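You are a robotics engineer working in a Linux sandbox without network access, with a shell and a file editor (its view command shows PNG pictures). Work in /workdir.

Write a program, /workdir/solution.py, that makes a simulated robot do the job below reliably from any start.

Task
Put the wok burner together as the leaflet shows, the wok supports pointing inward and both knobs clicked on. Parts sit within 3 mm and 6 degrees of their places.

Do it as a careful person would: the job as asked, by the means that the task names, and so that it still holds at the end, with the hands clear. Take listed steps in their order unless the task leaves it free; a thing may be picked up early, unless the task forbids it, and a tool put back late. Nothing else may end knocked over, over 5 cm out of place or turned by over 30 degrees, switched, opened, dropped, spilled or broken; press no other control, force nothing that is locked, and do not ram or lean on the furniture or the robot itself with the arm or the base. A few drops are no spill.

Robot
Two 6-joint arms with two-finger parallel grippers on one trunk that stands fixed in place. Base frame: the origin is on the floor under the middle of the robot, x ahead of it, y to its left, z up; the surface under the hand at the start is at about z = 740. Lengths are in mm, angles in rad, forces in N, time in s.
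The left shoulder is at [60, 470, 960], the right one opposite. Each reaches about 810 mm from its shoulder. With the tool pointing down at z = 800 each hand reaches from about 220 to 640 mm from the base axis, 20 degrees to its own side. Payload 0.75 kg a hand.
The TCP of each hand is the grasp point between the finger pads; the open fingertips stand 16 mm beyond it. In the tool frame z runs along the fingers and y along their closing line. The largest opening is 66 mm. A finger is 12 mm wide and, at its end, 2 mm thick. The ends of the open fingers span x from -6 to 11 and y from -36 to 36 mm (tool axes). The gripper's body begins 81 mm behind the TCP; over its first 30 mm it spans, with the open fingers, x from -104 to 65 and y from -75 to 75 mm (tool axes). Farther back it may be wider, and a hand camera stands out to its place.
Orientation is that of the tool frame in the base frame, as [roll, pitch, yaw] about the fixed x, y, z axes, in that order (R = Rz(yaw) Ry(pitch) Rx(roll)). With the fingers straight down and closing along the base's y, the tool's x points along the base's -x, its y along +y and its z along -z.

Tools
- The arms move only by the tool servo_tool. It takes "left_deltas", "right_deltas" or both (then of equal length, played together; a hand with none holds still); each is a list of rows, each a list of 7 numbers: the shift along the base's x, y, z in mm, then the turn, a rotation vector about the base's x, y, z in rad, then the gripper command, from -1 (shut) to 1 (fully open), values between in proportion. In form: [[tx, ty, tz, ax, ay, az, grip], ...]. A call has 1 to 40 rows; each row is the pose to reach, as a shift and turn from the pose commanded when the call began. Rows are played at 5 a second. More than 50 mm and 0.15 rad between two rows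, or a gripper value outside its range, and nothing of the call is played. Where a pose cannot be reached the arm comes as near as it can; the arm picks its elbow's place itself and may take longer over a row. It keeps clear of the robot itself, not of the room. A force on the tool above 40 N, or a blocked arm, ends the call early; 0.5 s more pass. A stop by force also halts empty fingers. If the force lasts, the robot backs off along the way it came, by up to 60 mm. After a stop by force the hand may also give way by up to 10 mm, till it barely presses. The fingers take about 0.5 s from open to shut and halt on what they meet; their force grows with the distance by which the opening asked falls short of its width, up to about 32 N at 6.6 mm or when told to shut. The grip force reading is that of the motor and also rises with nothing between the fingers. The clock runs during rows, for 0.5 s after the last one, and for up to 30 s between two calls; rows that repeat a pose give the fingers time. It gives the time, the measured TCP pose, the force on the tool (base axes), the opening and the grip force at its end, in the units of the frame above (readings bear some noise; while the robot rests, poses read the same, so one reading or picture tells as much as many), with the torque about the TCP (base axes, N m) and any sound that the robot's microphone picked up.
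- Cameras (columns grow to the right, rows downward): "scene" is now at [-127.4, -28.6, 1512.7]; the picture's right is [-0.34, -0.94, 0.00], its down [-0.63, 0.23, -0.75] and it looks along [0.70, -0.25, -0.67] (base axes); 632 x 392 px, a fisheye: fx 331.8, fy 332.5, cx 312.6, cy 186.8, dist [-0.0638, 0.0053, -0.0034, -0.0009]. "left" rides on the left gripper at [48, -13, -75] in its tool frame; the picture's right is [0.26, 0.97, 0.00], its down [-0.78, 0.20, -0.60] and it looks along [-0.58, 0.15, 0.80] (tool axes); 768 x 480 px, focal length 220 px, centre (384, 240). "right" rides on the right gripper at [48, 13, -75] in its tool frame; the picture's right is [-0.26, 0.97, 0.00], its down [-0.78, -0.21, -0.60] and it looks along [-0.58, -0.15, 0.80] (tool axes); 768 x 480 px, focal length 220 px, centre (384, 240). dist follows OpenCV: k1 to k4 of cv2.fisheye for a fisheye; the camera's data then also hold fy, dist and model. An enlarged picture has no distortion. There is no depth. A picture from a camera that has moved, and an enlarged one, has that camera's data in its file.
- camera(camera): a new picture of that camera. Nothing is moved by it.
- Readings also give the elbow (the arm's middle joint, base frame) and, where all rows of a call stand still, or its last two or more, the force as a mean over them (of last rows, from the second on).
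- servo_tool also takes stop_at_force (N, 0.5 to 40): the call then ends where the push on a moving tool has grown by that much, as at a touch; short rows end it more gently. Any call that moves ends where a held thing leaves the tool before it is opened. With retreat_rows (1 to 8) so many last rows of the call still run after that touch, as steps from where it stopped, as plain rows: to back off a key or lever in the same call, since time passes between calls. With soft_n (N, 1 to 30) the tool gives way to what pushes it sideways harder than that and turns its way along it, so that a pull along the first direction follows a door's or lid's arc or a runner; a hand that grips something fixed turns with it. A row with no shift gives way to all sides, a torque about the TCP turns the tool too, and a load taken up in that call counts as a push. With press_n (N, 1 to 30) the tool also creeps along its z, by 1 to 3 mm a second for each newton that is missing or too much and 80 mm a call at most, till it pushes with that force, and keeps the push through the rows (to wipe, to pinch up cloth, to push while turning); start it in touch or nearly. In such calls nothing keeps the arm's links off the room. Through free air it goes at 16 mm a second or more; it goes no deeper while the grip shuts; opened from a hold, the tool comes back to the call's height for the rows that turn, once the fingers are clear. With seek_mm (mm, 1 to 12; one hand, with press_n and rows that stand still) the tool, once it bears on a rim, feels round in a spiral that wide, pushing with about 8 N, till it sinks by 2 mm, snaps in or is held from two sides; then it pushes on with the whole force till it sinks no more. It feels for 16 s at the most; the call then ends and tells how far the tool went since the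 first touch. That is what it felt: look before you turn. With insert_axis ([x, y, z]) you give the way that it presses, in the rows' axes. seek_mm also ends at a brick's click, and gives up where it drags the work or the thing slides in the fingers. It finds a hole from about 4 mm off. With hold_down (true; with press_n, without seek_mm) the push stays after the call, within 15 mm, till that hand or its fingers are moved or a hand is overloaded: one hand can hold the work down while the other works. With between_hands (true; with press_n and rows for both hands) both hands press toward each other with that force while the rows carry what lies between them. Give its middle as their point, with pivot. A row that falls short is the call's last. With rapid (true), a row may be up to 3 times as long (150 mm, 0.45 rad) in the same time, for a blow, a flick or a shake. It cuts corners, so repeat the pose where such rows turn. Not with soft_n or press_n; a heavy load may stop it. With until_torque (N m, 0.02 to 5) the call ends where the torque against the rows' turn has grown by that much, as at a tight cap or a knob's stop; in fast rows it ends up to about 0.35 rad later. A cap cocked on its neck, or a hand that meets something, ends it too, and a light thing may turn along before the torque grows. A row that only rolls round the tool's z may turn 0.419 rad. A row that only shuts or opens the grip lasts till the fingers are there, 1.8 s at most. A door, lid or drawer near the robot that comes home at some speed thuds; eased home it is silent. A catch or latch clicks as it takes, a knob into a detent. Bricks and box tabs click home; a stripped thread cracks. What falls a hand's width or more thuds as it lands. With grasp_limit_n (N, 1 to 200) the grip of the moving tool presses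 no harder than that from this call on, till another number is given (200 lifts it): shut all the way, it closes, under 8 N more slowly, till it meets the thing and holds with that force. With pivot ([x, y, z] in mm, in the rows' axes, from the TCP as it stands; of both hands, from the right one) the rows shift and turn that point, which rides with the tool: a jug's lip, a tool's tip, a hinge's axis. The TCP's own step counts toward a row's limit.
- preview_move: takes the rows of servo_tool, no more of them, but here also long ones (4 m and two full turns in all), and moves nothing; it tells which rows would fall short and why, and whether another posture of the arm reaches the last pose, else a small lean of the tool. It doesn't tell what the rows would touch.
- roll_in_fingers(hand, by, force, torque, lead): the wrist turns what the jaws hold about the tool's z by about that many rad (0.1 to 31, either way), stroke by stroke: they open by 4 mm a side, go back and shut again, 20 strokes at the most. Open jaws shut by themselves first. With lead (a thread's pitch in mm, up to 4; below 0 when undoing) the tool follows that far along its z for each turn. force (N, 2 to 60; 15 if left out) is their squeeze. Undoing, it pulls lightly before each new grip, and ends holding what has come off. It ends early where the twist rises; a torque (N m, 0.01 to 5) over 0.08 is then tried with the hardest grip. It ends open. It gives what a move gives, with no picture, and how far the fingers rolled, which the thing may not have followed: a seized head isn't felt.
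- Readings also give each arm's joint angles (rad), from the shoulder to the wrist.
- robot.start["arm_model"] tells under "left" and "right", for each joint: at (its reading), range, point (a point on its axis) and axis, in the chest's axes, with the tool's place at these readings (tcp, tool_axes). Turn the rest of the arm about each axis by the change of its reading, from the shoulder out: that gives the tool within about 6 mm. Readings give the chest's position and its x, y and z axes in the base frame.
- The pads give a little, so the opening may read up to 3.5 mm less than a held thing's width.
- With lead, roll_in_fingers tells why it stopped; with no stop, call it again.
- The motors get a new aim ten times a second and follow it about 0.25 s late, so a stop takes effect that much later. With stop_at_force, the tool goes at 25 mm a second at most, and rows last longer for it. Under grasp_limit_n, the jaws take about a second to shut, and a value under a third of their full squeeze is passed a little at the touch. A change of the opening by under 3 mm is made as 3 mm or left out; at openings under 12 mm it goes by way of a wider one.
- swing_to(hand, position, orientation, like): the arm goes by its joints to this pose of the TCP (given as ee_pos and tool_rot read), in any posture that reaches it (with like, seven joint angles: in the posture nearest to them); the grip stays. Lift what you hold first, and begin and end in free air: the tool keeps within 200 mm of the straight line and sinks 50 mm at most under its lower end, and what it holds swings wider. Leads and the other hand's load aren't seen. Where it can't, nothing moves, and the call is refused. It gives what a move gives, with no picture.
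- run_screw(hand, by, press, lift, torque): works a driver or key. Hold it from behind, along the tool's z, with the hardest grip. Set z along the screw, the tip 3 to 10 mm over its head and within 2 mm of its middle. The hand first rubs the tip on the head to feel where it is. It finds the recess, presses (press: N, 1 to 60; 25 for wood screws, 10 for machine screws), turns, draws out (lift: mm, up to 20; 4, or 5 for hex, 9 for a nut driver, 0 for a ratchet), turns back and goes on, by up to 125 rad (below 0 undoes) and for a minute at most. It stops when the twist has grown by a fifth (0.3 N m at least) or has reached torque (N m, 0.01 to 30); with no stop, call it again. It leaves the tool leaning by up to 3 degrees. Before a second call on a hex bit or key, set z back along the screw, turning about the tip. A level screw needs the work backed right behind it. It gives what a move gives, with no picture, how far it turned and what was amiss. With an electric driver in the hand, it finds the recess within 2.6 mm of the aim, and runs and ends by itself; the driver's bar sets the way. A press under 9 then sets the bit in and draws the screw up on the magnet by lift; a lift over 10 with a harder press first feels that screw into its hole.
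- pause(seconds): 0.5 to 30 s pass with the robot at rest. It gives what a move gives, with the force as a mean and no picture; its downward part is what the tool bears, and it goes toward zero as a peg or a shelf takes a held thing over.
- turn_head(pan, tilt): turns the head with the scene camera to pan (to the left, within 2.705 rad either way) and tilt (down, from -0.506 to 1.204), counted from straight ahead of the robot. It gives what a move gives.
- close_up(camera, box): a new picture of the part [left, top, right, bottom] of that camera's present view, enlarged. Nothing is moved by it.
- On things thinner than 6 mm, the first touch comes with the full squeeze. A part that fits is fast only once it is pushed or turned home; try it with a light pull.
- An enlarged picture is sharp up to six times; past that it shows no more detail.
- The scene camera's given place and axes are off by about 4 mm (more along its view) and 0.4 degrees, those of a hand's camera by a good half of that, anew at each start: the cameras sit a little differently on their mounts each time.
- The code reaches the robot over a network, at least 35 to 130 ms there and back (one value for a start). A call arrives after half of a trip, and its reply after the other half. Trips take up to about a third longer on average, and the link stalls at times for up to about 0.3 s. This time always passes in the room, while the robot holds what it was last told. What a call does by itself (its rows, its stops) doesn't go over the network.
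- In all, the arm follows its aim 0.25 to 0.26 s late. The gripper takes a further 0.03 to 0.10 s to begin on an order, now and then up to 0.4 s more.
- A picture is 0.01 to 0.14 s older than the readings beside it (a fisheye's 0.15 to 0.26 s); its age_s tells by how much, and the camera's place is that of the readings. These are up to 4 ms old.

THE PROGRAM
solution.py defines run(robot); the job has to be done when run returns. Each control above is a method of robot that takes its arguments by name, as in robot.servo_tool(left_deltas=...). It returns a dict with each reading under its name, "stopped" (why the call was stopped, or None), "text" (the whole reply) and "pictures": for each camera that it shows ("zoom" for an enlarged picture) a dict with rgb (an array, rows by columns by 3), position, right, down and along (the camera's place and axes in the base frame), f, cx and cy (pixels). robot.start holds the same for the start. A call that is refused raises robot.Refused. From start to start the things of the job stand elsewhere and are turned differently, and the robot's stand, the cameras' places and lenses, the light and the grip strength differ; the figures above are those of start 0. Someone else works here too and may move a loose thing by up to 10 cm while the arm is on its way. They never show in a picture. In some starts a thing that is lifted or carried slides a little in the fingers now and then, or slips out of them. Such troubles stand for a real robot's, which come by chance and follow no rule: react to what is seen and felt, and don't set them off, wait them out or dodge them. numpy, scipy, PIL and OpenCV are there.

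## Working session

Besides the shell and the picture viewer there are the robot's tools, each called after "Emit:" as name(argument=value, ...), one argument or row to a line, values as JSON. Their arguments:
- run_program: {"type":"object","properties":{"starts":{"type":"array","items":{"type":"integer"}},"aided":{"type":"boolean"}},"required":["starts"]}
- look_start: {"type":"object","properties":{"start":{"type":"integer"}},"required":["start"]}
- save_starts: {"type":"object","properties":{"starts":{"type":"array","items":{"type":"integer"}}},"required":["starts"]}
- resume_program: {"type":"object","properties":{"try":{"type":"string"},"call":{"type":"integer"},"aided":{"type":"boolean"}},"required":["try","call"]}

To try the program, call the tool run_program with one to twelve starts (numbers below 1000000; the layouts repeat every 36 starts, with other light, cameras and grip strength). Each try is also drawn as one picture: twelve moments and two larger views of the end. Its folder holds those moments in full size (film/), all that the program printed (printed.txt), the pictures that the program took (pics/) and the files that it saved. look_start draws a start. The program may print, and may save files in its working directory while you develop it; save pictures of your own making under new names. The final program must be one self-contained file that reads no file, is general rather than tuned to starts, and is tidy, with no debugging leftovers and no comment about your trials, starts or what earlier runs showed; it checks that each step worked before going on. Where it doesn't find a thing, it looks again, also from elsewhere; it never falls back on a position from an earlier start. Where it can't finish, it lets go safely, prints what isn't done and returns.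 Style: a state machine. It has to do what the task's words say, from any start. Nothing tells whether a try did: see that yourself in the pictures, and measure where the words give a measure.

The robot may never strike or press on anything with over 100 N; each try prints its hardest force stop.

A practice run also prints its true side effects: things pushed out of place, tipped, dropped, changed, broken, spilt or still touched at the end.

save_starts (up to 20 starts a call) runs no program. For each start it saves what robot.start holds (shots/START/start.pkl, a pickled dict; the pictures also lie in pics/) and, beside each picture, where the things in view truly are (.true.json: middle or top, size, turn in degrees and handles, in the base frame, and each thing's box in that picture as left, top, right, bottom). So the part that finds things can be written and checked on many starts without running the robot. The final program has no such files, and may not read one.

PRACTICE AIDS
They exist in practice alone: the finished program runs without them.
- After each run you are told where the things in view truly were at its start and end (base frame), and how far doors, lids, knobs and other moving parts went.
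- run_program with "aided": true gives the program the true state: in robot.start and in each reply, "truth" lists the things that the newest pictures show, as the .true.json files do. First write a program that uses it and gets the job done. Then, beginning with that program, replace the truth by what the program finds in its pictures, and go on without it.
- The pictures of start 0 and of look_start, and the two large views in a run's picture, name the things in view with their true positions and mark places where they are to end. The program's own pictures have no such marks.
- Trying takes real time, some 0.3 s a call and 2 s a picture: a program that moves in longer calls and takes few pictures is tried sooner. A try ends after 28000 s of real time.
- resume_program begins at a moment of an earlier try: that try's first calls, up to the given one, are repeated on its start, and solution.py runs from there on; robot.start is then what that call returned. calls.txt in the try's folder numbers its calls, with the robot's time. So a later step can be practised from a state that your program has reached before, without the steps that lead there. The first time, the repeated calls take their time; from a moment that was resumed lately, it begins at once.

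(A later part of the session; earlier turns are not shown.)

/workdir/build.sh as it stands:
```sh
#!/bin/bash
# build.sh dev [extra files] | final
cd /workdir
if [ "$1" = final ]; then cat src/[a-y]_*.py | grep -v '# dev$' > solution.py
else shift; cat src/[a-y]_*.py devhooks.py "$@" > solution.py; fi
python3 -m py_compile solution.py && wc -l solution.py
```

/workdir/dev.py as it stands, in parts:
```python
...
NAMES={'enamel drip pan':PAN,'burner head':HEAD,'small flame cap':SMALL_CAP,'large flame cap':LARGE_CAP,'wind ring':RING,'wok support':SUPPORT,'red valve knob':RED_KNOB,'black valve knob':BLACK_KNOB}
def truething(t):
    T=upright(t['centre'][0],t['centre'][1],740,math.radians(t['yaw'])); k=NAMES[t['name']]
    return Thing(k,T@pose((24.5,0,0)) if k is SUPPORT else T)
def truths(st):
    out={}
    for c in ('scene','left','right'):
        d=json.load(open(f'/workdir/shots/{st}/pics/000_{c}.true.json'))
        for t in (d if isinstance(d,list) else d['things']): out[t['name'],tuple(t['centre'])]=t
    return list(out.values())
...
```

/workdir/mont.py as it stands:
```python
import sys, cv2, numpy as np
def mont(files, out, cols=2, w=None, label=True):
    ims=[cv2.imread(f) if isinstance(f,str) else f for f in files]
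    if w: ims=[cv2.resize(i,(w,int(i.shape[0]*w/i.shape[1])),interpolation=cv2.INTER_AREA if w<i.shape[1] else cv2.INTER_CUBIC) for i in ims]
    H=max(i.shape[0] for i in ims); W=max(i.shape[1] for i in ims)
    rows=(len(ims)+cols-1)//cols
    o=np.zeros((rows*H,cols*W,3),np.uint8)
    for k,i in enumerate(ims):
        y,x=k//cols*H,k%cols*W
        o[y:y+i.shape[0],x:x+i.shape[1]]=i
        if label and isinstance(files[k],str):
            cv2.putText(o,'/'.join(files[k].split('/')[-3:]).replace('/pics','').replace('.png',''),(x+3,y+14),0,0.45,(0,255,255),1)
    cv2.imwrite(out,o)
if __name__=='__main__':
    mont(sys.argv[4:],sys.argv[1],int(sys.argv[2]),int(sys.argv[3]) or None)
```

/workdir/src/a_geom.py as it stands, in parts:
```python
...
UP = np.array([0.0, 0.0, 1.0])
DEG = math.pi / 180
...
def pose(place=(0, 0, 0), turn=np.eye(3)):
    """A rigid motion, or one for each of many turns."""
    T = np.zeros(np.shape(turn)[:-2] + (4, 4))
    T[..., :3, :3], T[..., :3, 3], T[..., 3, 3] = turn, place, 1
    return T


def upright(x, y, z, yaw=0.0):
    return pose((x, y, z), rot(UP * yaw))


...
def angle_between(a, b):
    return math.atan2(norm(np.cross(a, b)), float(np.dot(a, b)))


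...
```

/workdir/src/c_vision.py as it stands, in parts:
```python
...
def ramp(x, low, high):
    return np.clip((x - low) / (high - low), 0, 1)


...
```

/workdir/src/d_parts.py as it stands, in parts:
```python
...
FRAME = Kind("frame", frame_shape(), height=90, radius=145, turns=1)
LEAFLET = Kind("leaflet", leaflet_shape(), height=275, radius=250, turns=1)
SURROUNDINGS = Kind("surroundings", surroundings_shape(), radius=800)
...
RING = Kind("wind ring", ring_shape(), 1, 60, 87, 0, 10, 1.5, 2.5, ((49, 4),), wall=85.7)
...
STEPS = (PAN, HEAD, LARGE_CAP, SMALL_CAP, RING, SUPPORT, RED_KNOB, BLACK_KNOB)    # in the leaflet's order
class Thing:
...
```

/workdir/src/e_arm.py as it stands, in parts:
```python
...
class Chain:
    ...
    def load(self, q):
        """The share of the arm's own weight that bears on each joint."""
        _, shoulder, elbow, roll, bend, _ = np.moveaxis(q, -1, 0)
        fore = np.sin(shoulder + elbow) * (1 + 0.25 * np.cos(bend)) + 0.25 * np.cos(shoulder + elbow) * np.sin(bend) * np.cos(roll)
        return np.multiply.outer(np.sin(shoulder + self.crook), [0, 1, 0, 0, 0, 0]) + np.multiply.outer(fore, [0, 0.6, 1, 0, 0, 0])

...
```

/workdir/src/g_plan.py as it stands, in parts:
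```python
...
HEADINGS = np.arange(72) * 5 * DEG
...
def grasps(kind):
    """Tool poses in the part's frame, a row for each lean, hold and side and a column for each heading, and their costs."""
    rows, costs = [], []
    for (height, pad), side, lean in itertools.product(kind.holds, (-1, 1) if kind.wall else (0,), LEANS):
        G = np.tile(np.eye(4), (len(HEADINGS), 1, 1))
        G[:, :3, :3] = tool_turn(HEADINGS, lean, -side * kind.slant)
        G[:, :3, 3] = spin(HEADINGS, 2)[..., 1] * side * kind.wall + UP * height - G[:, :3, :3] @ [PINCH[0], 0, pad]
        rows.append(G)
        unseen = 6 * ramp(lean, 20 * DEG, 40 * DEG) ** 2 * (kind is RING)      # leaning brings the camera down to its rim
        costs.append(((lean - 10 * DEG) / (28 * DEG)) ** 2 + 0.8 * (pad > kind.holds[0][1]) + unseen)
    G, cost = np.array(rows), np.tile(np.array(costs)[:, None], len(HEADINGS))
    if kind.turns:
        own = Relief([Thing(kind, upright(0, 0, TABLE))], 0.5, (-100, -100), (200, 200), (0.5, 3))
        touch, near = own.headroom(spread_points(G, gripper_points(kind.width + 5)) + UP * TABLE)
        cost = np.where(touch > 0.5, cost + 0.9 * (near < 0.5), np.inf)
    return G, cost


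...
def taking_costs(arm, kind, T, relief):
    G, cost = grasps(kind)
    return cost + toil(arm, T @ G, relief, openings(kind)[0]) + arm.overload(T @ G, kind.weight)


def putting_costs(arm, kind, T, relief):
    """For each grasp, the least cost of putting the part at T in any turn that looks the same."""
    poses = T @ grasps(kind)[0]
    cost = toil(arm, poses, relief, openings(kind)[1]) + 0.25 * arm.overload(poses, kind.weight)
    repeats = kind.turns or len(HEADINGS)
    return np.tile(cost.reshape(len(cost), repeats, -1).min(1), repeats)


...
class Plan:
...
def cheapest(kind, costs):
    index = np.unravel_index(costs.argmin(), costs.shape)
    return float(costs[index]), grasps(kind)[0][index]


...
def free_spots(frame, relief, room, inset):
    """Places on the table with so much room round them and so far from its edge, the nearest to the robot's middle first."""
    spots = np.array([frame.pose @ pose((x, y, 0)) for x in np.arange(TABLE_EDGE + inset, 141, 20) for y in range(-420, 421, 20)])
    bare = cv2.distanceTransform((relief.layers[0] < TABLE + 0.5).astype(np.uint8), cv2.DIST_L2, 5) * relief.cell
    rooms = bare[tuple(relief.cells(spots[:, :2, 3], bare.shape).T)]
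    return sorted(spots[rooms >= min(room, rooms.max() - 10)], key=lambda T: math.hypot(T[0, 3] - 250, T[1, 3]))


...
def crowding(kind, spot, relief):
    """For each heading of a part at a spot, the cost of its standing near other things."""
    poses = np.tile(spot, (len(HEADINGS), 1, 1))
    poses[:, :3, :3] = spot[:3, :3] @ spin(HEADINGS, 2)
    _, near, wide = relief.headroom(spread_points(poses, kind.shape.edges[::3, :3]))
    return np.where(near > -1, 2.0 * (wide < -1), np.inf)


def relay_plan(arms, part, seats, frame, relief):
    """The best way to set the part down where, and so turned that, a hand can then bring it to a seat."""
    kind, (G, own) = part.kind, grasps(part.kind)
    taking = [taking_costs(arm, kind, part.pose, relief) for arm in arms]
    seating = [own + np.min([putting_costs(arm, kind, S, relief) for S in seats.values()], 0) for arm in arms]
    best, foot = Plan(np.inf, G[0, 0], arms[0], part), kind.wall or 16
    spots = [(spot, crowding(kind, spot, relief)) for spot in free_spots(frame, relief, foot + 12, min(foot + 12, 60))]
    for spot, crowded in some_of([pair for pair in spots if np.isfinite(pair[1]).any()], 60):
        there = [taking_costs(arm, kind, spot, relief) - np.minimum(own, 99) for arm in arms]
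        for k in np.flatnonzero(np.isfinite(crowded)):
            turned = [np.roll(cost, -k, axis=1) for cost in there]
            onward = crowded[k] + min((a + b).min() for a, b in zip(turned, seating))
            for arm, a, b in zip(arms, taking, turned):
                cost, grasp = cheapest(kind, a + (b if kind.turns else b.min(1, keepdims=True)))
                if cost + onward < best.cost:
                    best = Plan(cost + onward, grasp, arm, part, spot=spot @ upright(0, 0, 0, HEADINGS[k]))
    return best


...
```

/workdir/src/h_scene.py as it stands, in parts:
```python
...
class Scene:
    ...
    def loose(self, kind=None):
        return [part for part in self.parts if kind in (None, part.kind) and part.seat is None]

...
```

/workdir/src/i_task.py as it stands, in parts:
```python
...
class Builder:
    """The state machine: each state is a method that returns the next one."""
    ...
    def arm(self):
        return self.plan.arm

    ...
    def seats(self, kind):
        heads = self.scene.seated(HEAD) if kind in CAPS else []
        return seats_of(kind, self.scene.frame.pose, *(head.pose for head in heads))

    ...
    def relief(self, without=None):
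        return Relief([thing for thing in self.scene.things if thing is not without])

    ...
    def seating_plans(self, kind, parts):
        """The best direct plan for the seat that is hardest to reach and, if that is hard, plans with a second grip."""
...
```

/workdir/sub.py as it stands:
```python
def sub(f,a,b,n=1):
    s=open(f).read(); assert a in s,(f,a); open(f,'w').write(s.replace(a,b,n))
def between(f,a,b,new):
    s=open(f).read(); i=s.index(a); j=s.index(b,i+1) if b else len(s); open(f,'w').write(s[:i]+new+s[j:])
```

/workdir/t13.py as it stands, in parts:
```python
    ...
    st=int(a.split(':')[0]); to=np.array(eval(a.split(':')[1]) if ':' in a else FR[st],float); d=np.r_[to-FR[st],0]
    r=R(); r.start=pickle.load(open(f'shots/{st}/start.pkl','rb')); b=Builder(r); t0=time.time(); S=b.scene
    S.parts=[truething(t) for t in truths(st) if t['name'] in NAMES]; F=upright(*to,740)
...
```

```bash
cd /workdir && cat > t15.py <<'EOF'
from dev import *
class R: pass
st=13; r=R(); r.start=pickle.load(open(f'shots/{st}/start.pkl','rb')); b=Builder(r); S=b.scene
S.parts=[truething(t) for t in truths(st) if t['name'] in NAMES]; F=upright(556,-95,740)
S.frame,S.leaflet,S.room=Thing(FRAME,F),Thing(LEAFLET,F@upright(260,0,0)),Thing(SURROUNDINGS,F)
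for kind in STEPS[:4]:
    for k,p in enumerate(S.loose(kind)): p.pose,p.seat=b.seats(kind)[k],k
print([(p.kind.name,p.pose[:2,3].round()) for p in S.loose()])
ring=S.loose(RING)[0]; rel=b.relief(ring)
for pl in b.seating_plans(RING,[ring]): print(pl.cost,pl.arm.side,angle_between(-pl.grasp[:3,2],UP)/DEG,pl.seat,None if pl.spot is None else pl.spot[:2,3])
for a in b.arms:
    c=taking_costs(a,RING,ring.pose,rel); print(a.side,'take',c.min(1).reshape(2,-1).min(0))
    c=putting_costs(a,RING,b.seats(RING)[0],rel); print(a.side,'put',c.min(1).reshape(2,-1).min(0))
spots=[(s,crowding(RING,s,rel)) for s in free_spots(S.frame,rel,RING.wall+12,60)]
print([(tuple(s[:2,3].round()),c.min()) for s,c in spots])
EOF
python3 t15.py
```

```text
[('wind ring', array([649., 122.])), ('wok support', array([ 628., -507.])), ('wok support', array([ 736., -532.])), ('wok support', array([443., 333.])), ('wok support', array([364., 138.])), ('red knob', array([590., 363.])), ('black knob', array([475., 235.]))]
19.225205114568574 left 54.99999999999999 0 None
21.866501361596363 left 25.000000000000004 None [488. 105.]
left take [ 6.13  8.19 10.28   inf   inf   inf 10.15  8.2   5.73  4.2   4.3   5.74  8.28  8.5   8.97  9.6  10.31]
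left put [  inf   inf   inf   inf   inf   inf   inf   inf   inf   inf   inf   inf   inf 13.57 10.96  9.63 12.74]
right take [inf inf inf inf inf inf inf inf inf inf inf inf inf inf inf inf inf]
right put [0.21 0.21 0.18 0.15 0.11 0.07 0.05 0.04 0.09 0.13 0.12 0.36 0.53 0.65 0.77 0.97 1.28]
[((np.float64(488.0), np.float64(105.0)), np.float64(0.0)), ((np.float64(508.0), np.float64(105.0)), np.float64(0.0)), ((np.float64(508.0), np.float64(125.0)), np.float64(0.0)), ((np.float64(528.0), np.float64(105.0)), np.float64(0.0)), ((np.float64(528.0), np.float64(125.0)), np.float64(0.0)), ((np.float64(548.0), np.float64(105.0)), np.float64(0.0)), ((np.float64(548.0), np.float64(125.0)), np.float64(0.0)), ((np.float64(548.0), np.float64(145.0)), np.float64(0.0)), ((np.float64(408.0), np.float64(-295.0)), np.float64(0.0)), ((np.float64(568.0), np.float64(105.0)), np.float64(0.0)), ((np.float64(568.0), np.float64(125.0)), np.float64(0.0)), ((np.float64(428.0), np.float64(-295.0)), np.float64(0.0)), ((np.float64(568.0), np.float64(145.0)), np.float64(0.0)), ((np.float64(408.0), np.float64(-315.0)), np.float64(0.0)), ((np.float64(588.0), np.float64(105.0)), np.float64(0.0)), ((np.float64(448.0), np.float64(-295.0)), np.float64(0.0)), ((np.float64(568.0), np.float64(165.0)), np.float64(0.0)), ((np.float64(588.0), np.float64(125.0)), np.float64(0.0)), ((np.float64(428.0), np.float64(-315.0)), np.float64(0.0)), ((np.float64(588.0), np.float64(145.0)), np.float64(0.0)), ((np.float64(408.0), np.float64(-335.0)), np.float64(0.0)), ((np.float64(448.0), np.float64(-315.0)), np.float64(0.0)), ((np.float64(608.0), np.float64(105.0)), np.float64(0.0)), ((np.float64(588.0), np.float64(165.0)), np.float64(0.0)), ((np.float64(488.0), np.float64(-295.0)), np.float64(0.0)), ((np.float64(608.0), np.float64(125.0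)), np.float64(0.0)), ((np.float64(428.0), np.float64(-335.0)), np.float64(0.0)), ((np.float64(468.0), np.float64(-315.0)), np.float64(0.0)), ((np.float64(588.0), np.float64(185.0)), np.float64(0.0)), ((np.float64(608.0), np.float64(145.0)), np.float64(0.0)), ((np.float64(408.0), np.float64(-355.0)), np.float64(0.0)), ((np.float64(448.0), np.float64(-335.0)), np.float64(0.0)), ((np.float64(508.0), np.float64(-295.0)), np.float64(0.0)), ((np.float64(608.0), np.float64(165.0)), np.float64(0.0)), ((np.float64(488.0), np.float64(-315.0)), np.float64(0.0)), ((np.float64(588.0), np.float64(205.0)), np.float64(0.0)), ((np.float64(428.0), np.float64(-355.0)), np.float64(0.0)), ((np.float64(628.0), np.float64(125.0)), np.float64(0.0)), ((np.float64(468.0), np.float64(-335.0)), np.float64(0.0)), ((np.float64(608.0), np.float64(185.0)), np.float64(0.0)), ((np.float64(628.0), np.float64(145.0)), np.float64(0.0)), ((np.float64(528.0), np.float64(-295.0)), np.float64(0.0)), ((np.float64(448.0), np.float64(-355.0)), np.float64(0.0)), ((np.float64(408.0), np.float64(-375.0)), np.float64(0.0)), ((np.float64(508.0), np.float64(-315.0)), np.float64(0.0)), ((np.float64(488.0), np.float64(-335.0)), np.float64(0.0)), ((np.float64(628.0), np.float64(165.0)), np.float64(0.0)), ((np.float64(608.0), np.float64(205.0)), np.float64(0.0)), ((np.float64(428.0), np.float64(-375.0)), np.float64(0.0)), ((np.float64(468.0), np.float64(-355.0)), np.float64(0.0)), ((np.float64(648.0), np.float64(125.0)), np.float64(0.0)), ((np.float64(548.0), np.float64(-295.0)), np.float64(0.0)), ((np.float64(528.0), np.float64(-315.0)), np.float64(0.0)), ((np.float64(628.0), np.float64(185.0)), np.float64(0.0)), ((np.float64(508.0), np.float64(-335.0)), np.float64(0.0)), ((np.float64(608.0), np.float64(225.0)), np.float64(0.0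)), ((np.float64(648.0), np.float64(145.0)), np.float64(0.0)), ((np.float64(448.0), np.float64(-375.0)), np.float64(0.0)), ((np.float64(408.0), np.float64(-395.0)), np.float64(0.0)), ((np.float64(488.0), np.float64(-355.0)), np.float64(0.0)), ((np.float64(628.0), np.float64(205.0)), np.float64(0.0)), ((np.float64(648.0), np.float64(165.0)), np.float64(0.0)), ((np.float64(668.0), np.float64(105.0)), np.float64(0.0)), ((np.float64(428.0), np.float64(-395.0)), np.float64(0.0)), ((np.float64(548.0), np.float64(-315.0)), np.float64(0.0)), ((np.float64(468.0), np.float64(-375.0)), np.float64(0.0)), ((np.float64(568.0), np.float64(-295.0)), np.float64(0.0)), ((np.float64(608.0), np.float64(245.0)), np.float64(0.0)), ((np.float64(528.0), np.float64(-335.0)), np.float64(0.0)), ((np.float64(668.0), np.float64(125.0)), np.float64(0.0)), ((np.float64(508.0), np.float64(-355.0)), np.float64(0.0)), ((np.float64(648.0), np.float64(185.0)), np.float64(0.0)), ((np.float64(628.0), np.float64(225.0)), np.float64(0.0)), ((np.float64(448.0), np.float64(-395.0)), np.float64(0.0)), ((np.float64(668.0), np.float64(145.0)), np.float64(0.0)), ((np.float64(408.0), np.float64(-415.0)), np.float64(0.0)), ((np.float64(488.0), np.float64(-375.0)), np.float64(0.0)), ((np.float64(568.0), np.float64(-315.0)), np.float64(0.0)), ((np.float64(648.0), np.float64(205.0)), np.float64(0.0)), ((np.float64(548.0), np.float64(-335.0)), np.float64(0.0)), ((np.float64(588.0), np.float64(-295.0)), np.float64(0.0)), ((np.float64(668.0), np.float64(165.0)), np.float64(0.0)), ((np.float64(688.0), np.float64(105.0)), np.float64(0.0)), ((np.float64(628.0), np.float64(245.0)), np.float64(0.0)), ((np.float64(528.0), np.float64(-355.0)), np.float64(0.0)), ((np.float64(468.0), np.float64(-395.0)), np.float64(0.0)), ((np.float64(428.0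), np.float64(-415.0)), np.float64(0.0)), ((np.float64(508.0), np.float64(-375.0)), np.float64(0.0)), ((np.float64(688.0), np.float64(125.0)), np.float64(0.0)), ((np.float64(668.0), np.float64(185.0)), np.float64(0.0)), ((np.float64(648.0), np.float64(225.0)), np.float64(0.0)), ((np.float64(448.0), np.float64(-415.0)), np.float64(0.0)), ((np.float64(488.0), np.float64(-395.0)), np.float64(0.0)), ((np.float64(688.0), np.float64(145.0)), np.float64(0.0)), ((np.float64(568.0), np.float64(-335.0)), np.float64(0.0)), ((np.float64(588.0), np.float64(-315.0)), np.float64(0.0)), ((np.float64(408.0), np.float64(-435.0)), np.float64(0.0)), ((np.float64(548.0), np.float64(-355.0)), np.float64(0.0)), ((np.float64(608.0), np.float64(-295.0)), np.float64(0.0)), ((np.float64(668.0), np.float64(205.0)), np.float64(0.0)), ((np.float64(528.0), np.float64(-375.0)), np.float64(0.0)), ((np.float64(648.0), np.float64(245.0)), np.float64(0.0)), ((np.float64(688.0), np.float64(165.0)), np.float64(0.0)), ((np.float64(468.0), np.float64(-415.0)), np.float64(0.0)), ((np.float64(428.0), np.float64(-435.0)), np.float64(0.0)), ((np.float64(508.0), np.float64(-395.0)), np.float64(0.0)), ((np.float64(668.0), np.float64(225.0)), np.float64(0.0)), ((np.float64(688.0), np.float64(185.0)), np.float64(0.0)), ((np.float64(588.0), np.float64(-335.0)), np.float64(0.0)), ((np.float64(568.0), np.float64(-355.0)), np.float64(0.0)), ((np.float64(608.0), np.float64(-315.0)), np.float64(0.0)), ((np.float64(448.0), np.float64(-435.0)), np.float64(0.0)), ((np.float64(488.0), np.float64(-415.0)), np.float64(0.0)), ((np.float64(548.0), np.float64(-375.0)), np.float64(0.0)), ((np.float64(628.0), np.float64(-295.0)), np.float64(0.0)), ((np.float64(408.0), np.float64(-455.0)), np.float64(0.0)), ((np.float64(688.0), np.float64(205.0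)), np.float64(0.0)), ((np.float64(668.0), np.float64(245.0)), np.float64(0.0)), ((np.float64(468.0), np.float64(-435.0)), np.float64(0.0)), ((np.float64(428.0), np.float64(-455.0)), np.float64(0.0)), ((np.float64(588.0), np.float64(-355.0)), np.float64(0.0)), ((np.float64(608.0), np.float64(-335.0)), np.float64(0.0)), ((np.float64(568.0), np.float64(-375.0)), np.float64(0.0)), ((np.float64(628.0), np.float64(-315.0)), np.float64(0.0)), ((np.float64(688.0), np.float64(225.0)), np.float64(0.0)), ((np.float64(668.0), np.float64(265.0)), np.float64(0.0)), ((np.float64(448.0), np.float64(-455.0)), np.float64(0.0)), ((np.float64(408.0), np.float64(-475.0)), np.float64(0.0)), ((np.float64(688.0), np.float64(245.0)), np.float64(0.0)), ((np.float64(608.0), np.float64(-355.0)), np.float64(0.0)), ((np.float64(468.0), np.float64(-455.0)), np.float64(0.0)), ((np.float64(588.0), np.float64(-375.0)), np.float64(0.0)), ((np.float64(628.0), np.float64(-335.0)), np.float64(0.0)), ((np.float64(428.0), np.float64(-475.0)), np.float64(0.0)), ((np.float64(648.0), np.float64(-315.0)), np.float64(0.0)), ((np.float64(668.0), np.float64(-295.0)), np.float64(0.0)), ((np.float64(688.0), np.float64(265.0)), np.float64(0.0)), ((np.float64(448.0), np.float64(-475.0)), np.float64(0.0)), ((np.float64(608.0), np.float64(-375.0)), np.float64(0.0)), ((np.float64(628.0), np.float64(-355.0)), np.float64(0.0)), ((np.float64(408.0), np.float64(-495.0)), np.float64(0.0)), ((np.float64(648.0), np.float64(-335.0)), np.float64(0.0)), ((np.float64(688.0), np.float64(285.0)), np.float64(0.0)), ((np.float64(468.0), np.float64(-475.0)), np.float64(0.0)), ((np.float64(668.0), np.float64(-315.0)), np.float64(0.0)), ((np.float64(428.0), np.float64(-495.0)), np.float64(0.0)), ((np.float64(688.0), np.float64(-295.0)), np.float64(0.0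)), ((np.float64(628.0), np.float64(-375.0)), np.float64(0.0)), ((np.float64(448.0), np.float64(-495.0)), np.float64(0.0)), ((np.float64(648.0), np.float64(-355.0)), np.float64(0.0)), ((np.float64(668.0), np.float64(-335.0)), np.float64(0.0)), ((np.float64(408.0), np.float64(-515.0)), np.float64(0.0)), ((np.float64(688.0), np.float64(-315.0)), np.float64(0.0)), ((np.float64(468.0), np.float64(-495.0)), np.float64(0.0)), ((np.float64(428.0), np.float64(-515.0)), np.float64(0.0)), ((np.float64(648.0), np.float64(-375.0)), np.float64(0.0)), ((np.float64(668.0), np.float64(-355.0)), np.float64(0.0)), ((np.float64(688.0), np.float64(-335.0)), np.float64(0.0)), ((np.float64(448.0), np.float64(-515.0)), np.float64(0.0)), ((np.float64(468.0), np.float64(-515.0)), np.float64(0.0)), ((np.float64(668.0), np.float64(-375.0)), np.float64(0.0)), ((np.float64(688.0), np.float64(-355.0)), np.float64(0.0)), ((np.float64(668.0), np.float64(-395.0)), np.float64(0.0)), ((np.float64(688.0), np.float64(-375.0)), np.float64(0.0)), ((np.float64(688.0), np.float64(-395.0)), np.float64(0.0))]
```

```bash
cd /workdir && cat > ed.py <<'EOF'
from sub import *
G='src/g_plan.py'
sub(G,'''        unseen = 6 * ramp(lean, 20 * DEG, 40 * DEG) ** 2 * (kind is RING)      # leaning brings the camera down to its rim
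        costs.append(((lean - 10 * DEG) / (28 * DEG)) ** 2 + 0.8 * (pad > kind.holds[0][1]) + unseen)
''','''        costs.append(((lean - 10 * DEG) / (28 * DEG)) ** 2 + 0.8 * (pad > kind.holds[0][1]))
''')
sub(G,'''    repeats = kind.turns or len(HEADINGS)
    return np.tile''','''    if kind is RING:
        cost += 9 * ramp(np.arccos(-poses[..., 2, 2]), 18 * DEG, 42 * DEG) ** 2      # a lean brings the camera down to its rim
    repeats = kind.turns or len(HEADINGS)
    return np.tile''')
between(G,'''        for k in np.flatnonzero(np.isfinite(crowded)):''','''    return best
''','''        for k in np.flatnonzero(np.isfinite(crowded[:len(HEADINGS) // (kind.turns or len(HEADINGS))])):
            turned = [np.roll(cost, -k, axis=1) for cost in there]
            at_once = min((a + b).min() for a, b in zip(turned, seating))
            by_a_third_grip = [(a + own).min() + b.min() + 3 for a, b in zip(turned, seating)]
            for arm, a, b, by_other_hand in zip(arms, taking, turned, by_a_third_grip[::-1]):
                cost, grasp = cheapest(kind, a + (b if kind.turns else b.min(1, keepdims=True)))
                cost += crowded[k] + min(at_once, by_other_hand)
                if cost < best.cost:
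                    best = Plan(cost, grasp, arm, part, spot=spot @ upright(0, 0, 0, HEADINGS[k]))
''')
EOF
python3 ed.py && ./build.sh dev && (time python3 t13.py 13 16 0 > t2a.txt & python3 t13.py 11 3 9 7 2 > t2b.txt; wait; cat t2a.txt t2b.txt)
```

```text
2149 solution.py
13 [556. -95.] 16 head/l10:5.2@480,120m1.72>376,25(4s) ring/l35:16.2@649,122m1.80>488,105(3s) ring/r60:11.8@488,105m1.85>488,-355(3s) supp/l5:4.0@443,333m1.15>376,25(9s) supp/r45:15.4@736,-532m1.74>416,-235(5s) supp/r50:8.0@416,-235m1.25
16 [506. -95.] 16 head/l5:4.2@394,150m1.46>326,25(4s) ring/l10:2.3@578,155m1.73>358,105(5s) supp/l40:8.3@748,299m1.79>366,25(6s)
0 [456. -95.] 16 head/l10:4.0@332,133m1.32>316,45(4s) supp/l25:5.5@681,249m1.74>316,5(6s)
11 [506. -45.] 16 head/l5:5.0@441,148m1.59>326,55(4s) supp/l55:6.9@459,413m1.41
3 [506. -45.] 16 head/l5:5.0@412,225m1.35>326,55(3s) supp/l55:7.4@378,362m1.19
9 [506.   5.] 16 supp/r40:5.4@497,-412m1.12
7 [456. -95.] 16 head/l5:4.1@331,190m1.22>276,25(4s) cap/r45:5.0@760,-344m1.74 supp/l30:6.6@674,214m1.73>336,85(5s)
2 [ 406. -145.] 15 supp/l10:4.0@576,256m1.54>346,35(13s) supp/l5:4.5@328,340m0.88>266,55(7s) knob/l5:2.6@259,194m0.94>286,55(6s)
real	1m29.946s
user	1m24.677s
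sys	0m1.058s
```

```bash
cd /workdir && cat > ed.py <<'EOF'
from sub import *
sub('src/g_plan.py','crowded[:len(HEADINGS) // (kind.turns or len(HEADINGS))]','crowded if kind.turns else crowded[:1]')
EOF
python3 ed.py && ./build.sh dev
```

```text
2149 solution.py
```

Emit:
run_program(
  starts=[17,13,18,19,2,3,4,8],
)

```text
start 17: the program ran to its end; ended at 879 s after 607 calls; force stops 0; side effects: none; picture: runs/025_start17/film.png
truly, at the start (base frame, mm): enamel drip pan middle [483.0, -382.0, 749.0], turned -90.0 degrees; burner head middle [280.0, 92.0, 767.0], turned -94.0 degrees; small flame cap middle [291.0, -4.0, 752.0], turned -87.0 degrees; small flame cap middle [356.0, -618.0, 752.0], turned -124.0 degrees; small flame cap middle [351.0, -551.0, 752.0], turned -69.0 degrees; small flame cap middle [432.0, -495.0, 752.0], turned 56.0 degrees; small flame cap middle [501.0, -538.0, 752.0], turned 106.0 degrees; small flame cap middle [355.0, -317.0, 752.0], turned -69.0 degrees; large flame cap middle [209.0, -250.0, 752.0], turned -141.0 degrees; wind ring middle [474.0, 108.0, 770.0], turned 90.0 degrees; wok support middle [232.0, -503.0, 757.0], turned 128.0 degrees; wok support middle [334.0, -414.0, 757.0], turned -90.0 degrees; wok support middle [666.0, 267.0, 757.0], turned 137.0 degrees; wok support middle [477.0, 321.0, 757.0], turned 173.0 degrees; red valve knob middle [278.0, 230.0, 751.0], turned 139.0 degrees; black valve knob middle [260.0, 320.0, 751.0], turned 36.0 degrees
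truly, at the end (base frame, mm): enamel drip pan middle [406.0, -145.0, 773.0], turned -71.0 degrees; burner head middle [406.0, -145.0, 794.0], turned -91.0 degrees; small flame cap middle [407.0, -99.0, 818.0], turned -17.0 degrees; small flame cap middle [406.0, -191.0, 818.0], turned -55.0 degrees; small flame cap middle [367.0, -168.0, 818.0], turned 5.0 degrees; small flame cap middle [367.0, -122.0, 818.0], turned 35.0 degrees; small flame cap middle [446.0, -168.0, 818.0], turned -135.0 degrees; small flame cap middle [447.0, -123.0, 818.0], turned -55.0 degrees; large flame cap middle [406.0, -145.0, 818.0], turned 81.0 degrees; wind ring middle [406.0, -144.0, 794.0], turned 46.0 degrees; wok support middle [333.0, -218.0, 827.0], turned -135.0 degrees; wok support middle [479.0, -72.0, 827.0], turned 45.0 degrees; wok support middle [333.0, -72.0, 827.0], turned 135.0 degrees; wok support middle [479.0, -218.0, 827.0], turned -45.0 degrees; red valve knob middle [282.0, -111.0, 782.0], turned -97.0 degrees; black valve knob middle [282.0, -179.0, 782.0], turned 17.0 degrees

start 13: the program ran to its end; ended at 1236 s after 787 calls; force stops 0; side effects: none; picture: runs/025_start13/film.png
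truly, at the start (base frame, mm): enamel drip pan middle [641.0, -319.0, 749.0], turned -104.0 degrees; burner head middle [480.0, 120.0, 767.0], turned -81.0 degrees; small flame cap middle [496.0, -307.0, 752.0], turned 115.0 degrees; small flame cap middle [422.0, -411.0, 752.0], turned 37.0 degrees; small flame cap middle [482.0, -550.0, 752.0], turned -163.0 degrees; small flame cap middle [530.0, -455.0, 752.0], turned -141.0 degrees; small flame cap middle [406.0, -339.0, 752.0], turned -67.0 degrees; small flame cap middle [389.0, -530.0, 752.0], turned 156.0 degrees; large flame cap middle [417.0, -273.0, 752.0], turned 90.0 degrees; wind ring middle [649.0, 122.0, 770.0], turned -176.0 degrees; wok support middle [606.0, -496.0, 757.0], turned -26.0 degrees; wok support middle [735.0, -556.0, 757.0], turned 88.0 degrees; wok support middle [452.0, 356.0, 757.0], turned -111.0 degrees; wok support middle [367.0, 114.0, 757.0], turned 96.0 degrees; red valve knob middle [590.0, 363.0, 751.0], turned -31.0 degrees; black valve knob middle [475.0, 235.0, 751.0], turned -102.0 degrees
truly, at the end (base frame, mm): enamel drip pan middle [556.0, -94.0, 773.0], turned -74.0 degrees; burner head middle [556.0, -95.0, 794.0], turned -152.0 degrees; small flame cap middle [596.0, -73.0, 818.0], turned 33.0 degrees; small flame cap middle [555.0, -141.0, 818.0], turned 6.0 degrees; small flame cap middle [557.0, -50.0, 818.0], turned -159.0 degrees; small flame cap middle [595.0, -119.0, 818.0], turned -134.0 degrees; small flame cap middle [517.0, -71.0, 818.0], turned -127.0 degrees; small flame cap middle [515.0, -118.0, 818.0], turned 134.0 degrees; large flame cap middle [556.0, -96.0, 818.0], turned 34.0 degrees; wind ring middle [557.0, -95.0, 794.0], turned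 131.0 degrees; wok support middle [628.0, -168.0, 827.0], turned -45.0 degrees; wok support middle [628.0, -22.0, 827.0], turned 45.0 degrees; wok support middle [484.0, -168.0, 827.0], turned -135.0 degrees; wok support middle [483.0, -22.0, 827.0], turned 135.0 degrees; red valve knob middle [432.0, -61.0, 782.0], turned -26.0 degrees; black valve knob middle [432.0, -129.0, 783.0], turned -42.0 degrees
not done: 1 x black knob

start 18: the program ran to its end; ended at 880 s after 629 calls; force stops 0; side effects: none; picture: runs/025_start18/film.png
truly, at the start (base frame, mm): enamel drip pan middle [501.0, -368.0, 749.0], turned -87.0 degrees; burner head middle [302.0, 129.0, 767.0], turned -159.0 degrees; small flame cap middle [280.0, -298.0, 752.0], turned -50.0 degrees; small flame cap middle [262.0, -447.0, 752.0], turned -175.0 degrees; small flame cap middle [276.0, -539.0, 752.0], turned 157.0 degrees; small flame cap middle [230.0, -507.0, 752.0], turned -180.0 degrees; small flame cap middle [577.0, -104.0, 752.0], turned 45.0 degrees; small flame cap middle [335.0, -492.0, 752.0], turned -18.0 degrees; large flame cap middle [422.0, -594.0, 752.0], turned 71.0 degrees; wind ring middle [504.0, 65.0, 770.0], turned -89.0 degrees; wok support middle [254.0, -625.0, 757.0], turned 63.0 degrees; wok support middle [632.0, -496.0, 757.0], turned -156.0 degrees; wok support middle [606.0, 218.0, 757.0], turned 84.0 degrees; wok support middle [440.0, 323.0, 757.0], turned 41.0 degrees; red valve knob middle [319.0, 232.0, 751.0], turned 74.0 degrees; black valve knob middle [260.0, 283.0, 751.0], turned -65.0 degrees
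truly, at the end (base frame, mm): enamel drip pan middle [403.0, -136.0, 773.0], turned -48.0 degrees; burner head middle [403.0, -137.0, 794.0], turned 146.0 degrees; small flame cap middle [441.0, -163.0, 818.0], turned -89.0 degrees; small flame cap middle [400.0, -183.0, 818.0], turned -118.0 degrees; small flame cap middle [406.0, -92.0, 818.0], turned -143.0 degrees; small flame cap middle [362.0, -158.0, 819.0], turned -140.0 degrees; small flame cap middle [364.0, -112.0, 819.0], turned 113.0 degrees; small flame cap middle [444.0, -117.0, 818.0], turned 27.0 degrees; large flame cap middle [403.0, -138.0, 818.0], turned 126.0 degrees; wind ring middle [404.0, -138.0, 794.0], turned -120.0 degrees; wok support middle [472.0, -213.0, 827.0], turned -48.0 degrees; wok support middle [479.0, -68.0, 827.0], turned 42.0 degrees; wok support middle [334.0, -61.0, 827.0], turned 132.0 degrees; wok support middle [327.0, -206.0, 827.0], turned -138.0 degrees; red valve knob middle [281.0, -96.0, 782.0], turned -166.0 degrees; black valve knob middle [277.0, -164.0, 782.0], turned 179.0 degrees

start 19: the program ran to its end; ended at 715 s after 502 calls; force stops 0; side effects: none; picture: runs/025_start19/film.png
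truly, at the start (base frame, mm): enamel drip pan middle [491.0, -255.0, 749.0], turned -89.0 degrees; burner head middle [300.0, 176.0, 767.0], turned 16.0 degrees; small flame cap middle [219.0, -383.0, 752.0], turned 170.0 degrees; small flame cap middle [356.0, -250.0, 752.0], turned 100.0 degrees; small flame cap middle [565.0, -397.0, 752.0], turned 68.0 degrees; small flame cap middle [218.0, 45.0, 752.0], turned -17.0 degrees; small flame cap middle [554.0, -23.0, 752.0], turned -136.0 degrees; small flame cap middle [443.0, -372.0, 752.0], turned 168.0 degrees; large flame cap middle [243.0, -209.0, 752.0], turned 149.0 degrees; wind ring middle [491.0, 192.0, 770.0], turned -99.0 degrees; wok support middle [326.0, -401.0, 757.0], turned 177.0 degrees; wok support middle [385.0, -498.0, 757.0], turned 115.0 degrees; wok support middle [568.0, 348.0, 757.0], turned -50.0 degrees; wok support middle [375.0, 403.0, 757.0], turned -111.0 degrees; red valve knob middle [306.0, 398.0, 751.0], turned 40.0 degrees; black valve knob middle [279.0, 325.0, 751.0], turned -63.0 degrees
truly, at the end (base frame, mm): enamel drip pan middle [406.0, -44.0, 773.0], turned -62.0 degrees; burner head middle [406.0, -46.0, 794.0], turned -90.0 degrees; small flame cap middle [405.0, -92.0, 818.0], turned 55.0 degrees; small flame cap middle [446.0, -23.0, 818.0], turned -175.0 degrees; small flame cap middle [366.0, -23.0, 818.0], turned 62.0 degrees; small flame cap middle [445.0, -69.0, 818.0], turned -61.0 degrees; small flame cap middle [366.0, -68.0, 818.0], turned 173.0 degrees; small flame cap middle [406.0, 1.0, 818.0], turned -78.0 degrees; large flame cap middle [406.0, -46.0, 818.0], turned 38.0 degrees; wind ring middle [405.0, -44.0, 794.0], turned -101.0 degrees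; wok support middle [333.0, -118.0, 827.0], turned -135.0 degrees; wok support middle [478.0, -118.0, 827.0], turned -45.0 degrees; wok support middle [333.0, 27.0, 827.0], turned 134.0 degrees; wok support middle [479.0, 28.0, 827.0], turned 45.0 degrees; red valve knob middle [282.0, -11.0, 782.0], turned 68.0 degrees; black valve knob middle [282.0, -79.0, 782.0], turned 177.0 degrees

start 2: the program ran to its end; ended at 758 s after 541 calls; force stops 0; side effects: none; picture: runs/025_start2/film.png
truly, at the start (base frame, mm): enamel drip pan middle [479.0, -377.0, 749.0], turned -108.0 degrees; burner head middle [263.0, 99.0, 767.0], turned -85.0 degrees; small flame cap middle [579.0, -102.0, 752.0], turned 74.0 degrees; small flame cap middle [314.0, -305.0, 752.0], turned 140.0 degrees; small flame cap middle [237.0, -543.0, 752.0], turned 177.0 degrees; small flame cap middle [298.0, -510.0, 752.0], turned 93.0 degrees; small flame cap middle [619.0, -454.0, 752.0], turned -169.0 degrees; large flame cap middle [288.0, -443.0, 752.0], turned 179.0 degrees; wind ring middle [441.0, 76.0, 770.0], turned -83.0 degrees; wok support middle [420.0, -548.0, 757.0], turned -108.0 degrees; wok support middle [345.0, -537.0, 757.0], turned -94.0 degrees; wok support middle [552.0, 251.0, 757.0], turned 12.0 degrees; wok support middle [351.0, 333.0, 757.0], turned 163.0 degrees; red valve knob middle [354.0, 265.0, 751.0], turned -7.0 degrees; black valve knob middle [259.0, 194.0, 751.0], turned -77.0 degrees; burner frame middle [390.0, -145.0, 785.0], turned -90.0 degrees
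truly, at the end (base frame, mm): enamel drip pan middle [407.0, -145.0, 773.0], turned -61.0 degrees; burner head middle [406.0, -145.0, 794.0], turned -150.0 degrees; small flame cap middle [407.0, -99.0, 818.0], turned 149.0 degrees; small flame cap middle [446.0, -168.0, 818.0], turned 82.0 degrees; small flame cap middle [367.0, -168.0, 818.0], turned 32.0 degrees; small flame cap middle [407.0, -191.0, 818.0], turned -128.0 degrees; small flame cap middle [446.0, -123.0, 818.0], turned 166.0 degrees; small flame cap middle [366.0, -123.0, 818.0], turned -45.0 degrees; large flame cap middle [407.0, -145.0, 818.0], turned -145.0 degrees; wind ring middle [406.0, -146.0, 794.0], turned -167.0 degrees; wok support middle [334.0, -72.0, 827.0], turned 135.0 degrees; wok support middle [479.0, -73.0, 827.0], turned 45.0 degrees; wok support middle [334.0, -217.0, 827.0], turned -135.0 degrees; wok support middle [478.0, -218.0, 827.0], turned -45.0 degrees; red valve knob middle [282.0, -111.0, 782.0], turned -91.0 degrees; black valve knob middle [282.0, -179.0, 782.0], turned -5.0 degrees

start 3: the program ran to its end; ended at 573 s after 421 calls; force stops 6, the hardest at 40 N; side effects: none; picture: runs/025_start3/film.png
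truly, at the start (base frame, mm): enamel drip pan middle [619.0, -253.0, 749.0], turned -83.0 degrees; burner head middle [412.0, 225.0, 767.0], turned -101.0 degrees; small flame cap middle [465.0, -354.0, 752.0], turned -138.0 degrees; small flame cap middle [488.0, -523.0, 752.0], turned 156.0 degrees; small flame cap middle [436.0, -254.0, 752.0], turned -112.0 degrees; small flame cap middle [365.0, -191.0, 752.0], turned -2.0 degrees; small flame cap middle [392.0, -374.0, 752.0], turned 18.0 degrees; small flame cap middle [317.0, -49.0, 752.0], turned -55.0 degrees; large flame cap middle [416.0, -488.0, 752.0], turned 150.0 degrees; wind ring middle [593.0, 213.0, 770.0], turned -102.0 degrees; wok support middle [551.0, -435.0, 757.0], turned -94.0 degrees; wok support middle [665.0, -409.0, 757.0], turned 20.0 degrees; wok support middle [395.0, 380.0, 757.0], turned -133.0 degrees; wok support middle [488.0, 381.0, 757.0], turned 107.0 degrees; red valve knob middle [388.0, 102.0, 751.0], turned -8.0 degrees; black valve knob middle [647.0, 406.0, 751.0], turned -121.0 degrees
truly, at the end (base frame, mm): enamel drip pan middle [502.0, -35.0, 773.0], turned -69.0 degrees; burner head middle [503.0, -36.0, 794.0], turned -156.0 degrees; small flame cap middle [465.0, -10.0, 818.0], turned -61.0 degrees; small flame cap middle [507.0, 9.0, 818.0], turned -80.0 degrees; small flame cap middle [545.0, -18.0, 818.0], turned -38.0 degrees; small flame cap middle [498.0, -83.0, 818.0], turned 56.0 degrees; small flame cap middle [460.0, -56.0, 818.0], turned 131.0 degrees; small flame cap middle [540.0, -64.0, 818.0], turned -62.0 degrees; large flame cap middle [502.0, -37.0, 818.0], turned -99.0 degrees; wind ring middle [521.0, 151.0, 770.0], turned -90.0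 degrees; wok support middle [551.0, -435.0, 757.0], turned -94.0 degrees; wok support middle [665.0, -409.0, 757.0], turned 20.0 degrees; wok support middle [395.0, 380.0, 757.0], turned -133.0 degrees; wok support middle [488.0, 381.0, 757.0], turned 107.0 degrees; red valve knob middle [388.0, 102.0, 751.0], turned -8.0 degrees; black valve knob middle [647.0, 406.0, 751.0], turned -121.0 degrees
not done: 1 x wind ring
not done: 4 x wok support
not done: 1 x red knob
not done: 1 x black knob

start 4: the program ran to its end; ended at 700 s after 522 calls; force stops 0; side effects: none; picture: runs/025_start4/film.png
truly, at the start (base frame, mm): enamel drip pan middle [576.0, -464.0, 749.0], turned 2.0 degrees; burner head middle [264.0, 171.0, 767.0], turned 126.0 degrees; small flame cap middle [384.0, -299.0, 752.0], turned 114.0 degrees; small flame cap middle [293.0, -449.0, 752.0], turned -141.0 degrees; small flame cap middle [304.0, -217.0, 752.0], turned 56.0 degrees; small flame cap middle [229.0, 29.0, 752.0], turned 155.0 degrees; small flame cap middle [392.0, -218.0, 752.0], turned -38.0 degrees; small flame cap middle [495.0, -259.0, 752.0], turned 5.0 degrees; large flame cap middle [268.0, -366.0, 752.0], turned -13.0 degrees; wind ring middle [449.0, 198.0, 770.0], turned -92.0 degrees; wok support middle [412.0, -515.0, 757.0], turned 7.0 degrees; wok support middle [388.0, -421.0, 757.0], turned -59.0 degrees; wok support middle [589.0, 354.0, 757.0], turned -72.0 degrees; wok support middle [392.0, 413.0, 757.0], turned -50.0 degrees; red valve knob middle [260.0, 318.0, 751.0], turned 30.0 degrees; black valve knob middle [624.0, 216.0, 751.0], turned -1.0 degrees
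truly, at the end (base frame, mm): enamel drip pan middle [406.0, -44.0, 773.0], turned 47.0 degrees; burner head middle [406.0, -46.0, 794.0], turned -150.0 degrees; small flame cap middle [406.0, 0.0, 818.0], turned 64.0 degrees; small flame cap middle [407.0, -91.0, 818.0], turned -87.0 degrees; small flame cap middle [446.0, -68.0, 818.0], turned 117.0 degrees; small flame cap middle [367.0, -69.0, 819.0], turned 41.0 degrees; small flame cap middle [446.0, -22.0, 818.0], turned -83.0 degrees; small flame cap middle [367.0, -23.0, 819.0], turned -24.0 degrees; large flame cap middle [406.0, -46.0, 818.0], turned 94.0 degrees; wind ring middle [406.0, -45.0, 794.0], turned -128.0 degrees; wok support middle [478.0, -118.0, 827.0], turned -45.0 degrees; wok support middle [333.0, -118.0, 827.0], turned -135.0 degrees; wok support middle [479.0, 27.0, 827.0], turned 45.0 degrees; wok support middle [333.0, 27.0, 827.0], turned 134.0 degrees; red valve knob middle [282.0, -11.0, 782.0], turned 30.0 degrees; black valve knob middle [282.0, -79.0, 782.0], turned -15.0 degrees

start 8: the program ran to its end; ended at 737 s after 539 calls; force stops 0; side effects: none; picture: runs/025_start8/film.png
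truly, at the start (base frame, mm): enamel drip pan middle [529.0, -209.0, 749.0], turned -96.0 degrees; burner head middle [379.0, 257.0, 767.0], turned -179.0 degrees; small flame cap middle [280.0, -1.0, 752.0], turned -118.0 degrees; small flame cap middle [401.0, -245.0, 752.0], turned 106.0 degrees; small flame cap middle [352.0, -216.0, 752.0], turned -139.0 degrees; small flame cap middle [339.0, -146.0, 752.0], turned -152.0 degrees; small flame cap middle [377.0, -446.0, 752.0], turned 77.0 degrees; large flame cap middle [482.0, -389.0, 752.0], turned 179.0 degrees; wind ring middle [574.0, 335.0, 770.0], turned 178.0 degrees; wok support middle [362.0, -310.0, 757.0], turned -153.0 degrees; wok support middle [603.0, -340.0, 757.0], turned -23.0 degrees; wok support middle [398.0, 452.0, 757.0], turned -141.0 degrees; wok support middle [652.0, 490.0, 757.0], turned -26.0 degrees; red valve knob middle [339.0, 367.0, 751.0], turned 84.0 degrees; black valve knob middle [425.0, 369.0, 751.0], turned -114.0 degrees; burner frame middle [440.0, 5.0, 785.0], turned -90.0 degrees
truly, at the end (base frame, mm): enamel drip pan middle [456.0, 5.0, 773.0], turned -89.0 degrees; burner head middle [456.0, 4.0, 794.0], turned -150.0 degrees; small flame cap middle [496.0, 27.0, 818.0], turned -45.0 degrees; small flame cap middle [417.0, 27.0, 818.0], turned -164.0 degrees; small flame cap middle [456.0, -42.0, 818.0], turned -31.0 degrees; small flame cap middle [496.0, -19.0, 818.0], turned -98.0 degrees; small flame cap middle [417.0, -18.0, 818.0], turned -133.0 degrees; small flame cap middle [457.0, 50.0, 818.0], turned 42.0 degrees; large flame cap middle [457.0, 4.0, 818.0], turned -77.0 degrees; wind ring middle [456.0, 4.0, 794.0], turned 132.0 degrees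; wok support middle [383.0, -68.0, 827.0], turned -135.0 degrees; wok support middle [528.0, -68.0, 827.0], turned -42.0 degrees; wok support middle [383.0, 78.0, 827.0], turned 135.0 degrees; wok support middle [529.0, 78.0, 827.0], turned 45.0 degrees; red valve knob middle [332.0, 39.0, 782.0], turned 74.0 degrees; black valve knob middle [332.0, -29.0, 782.0], turned -150.0 degrees
```

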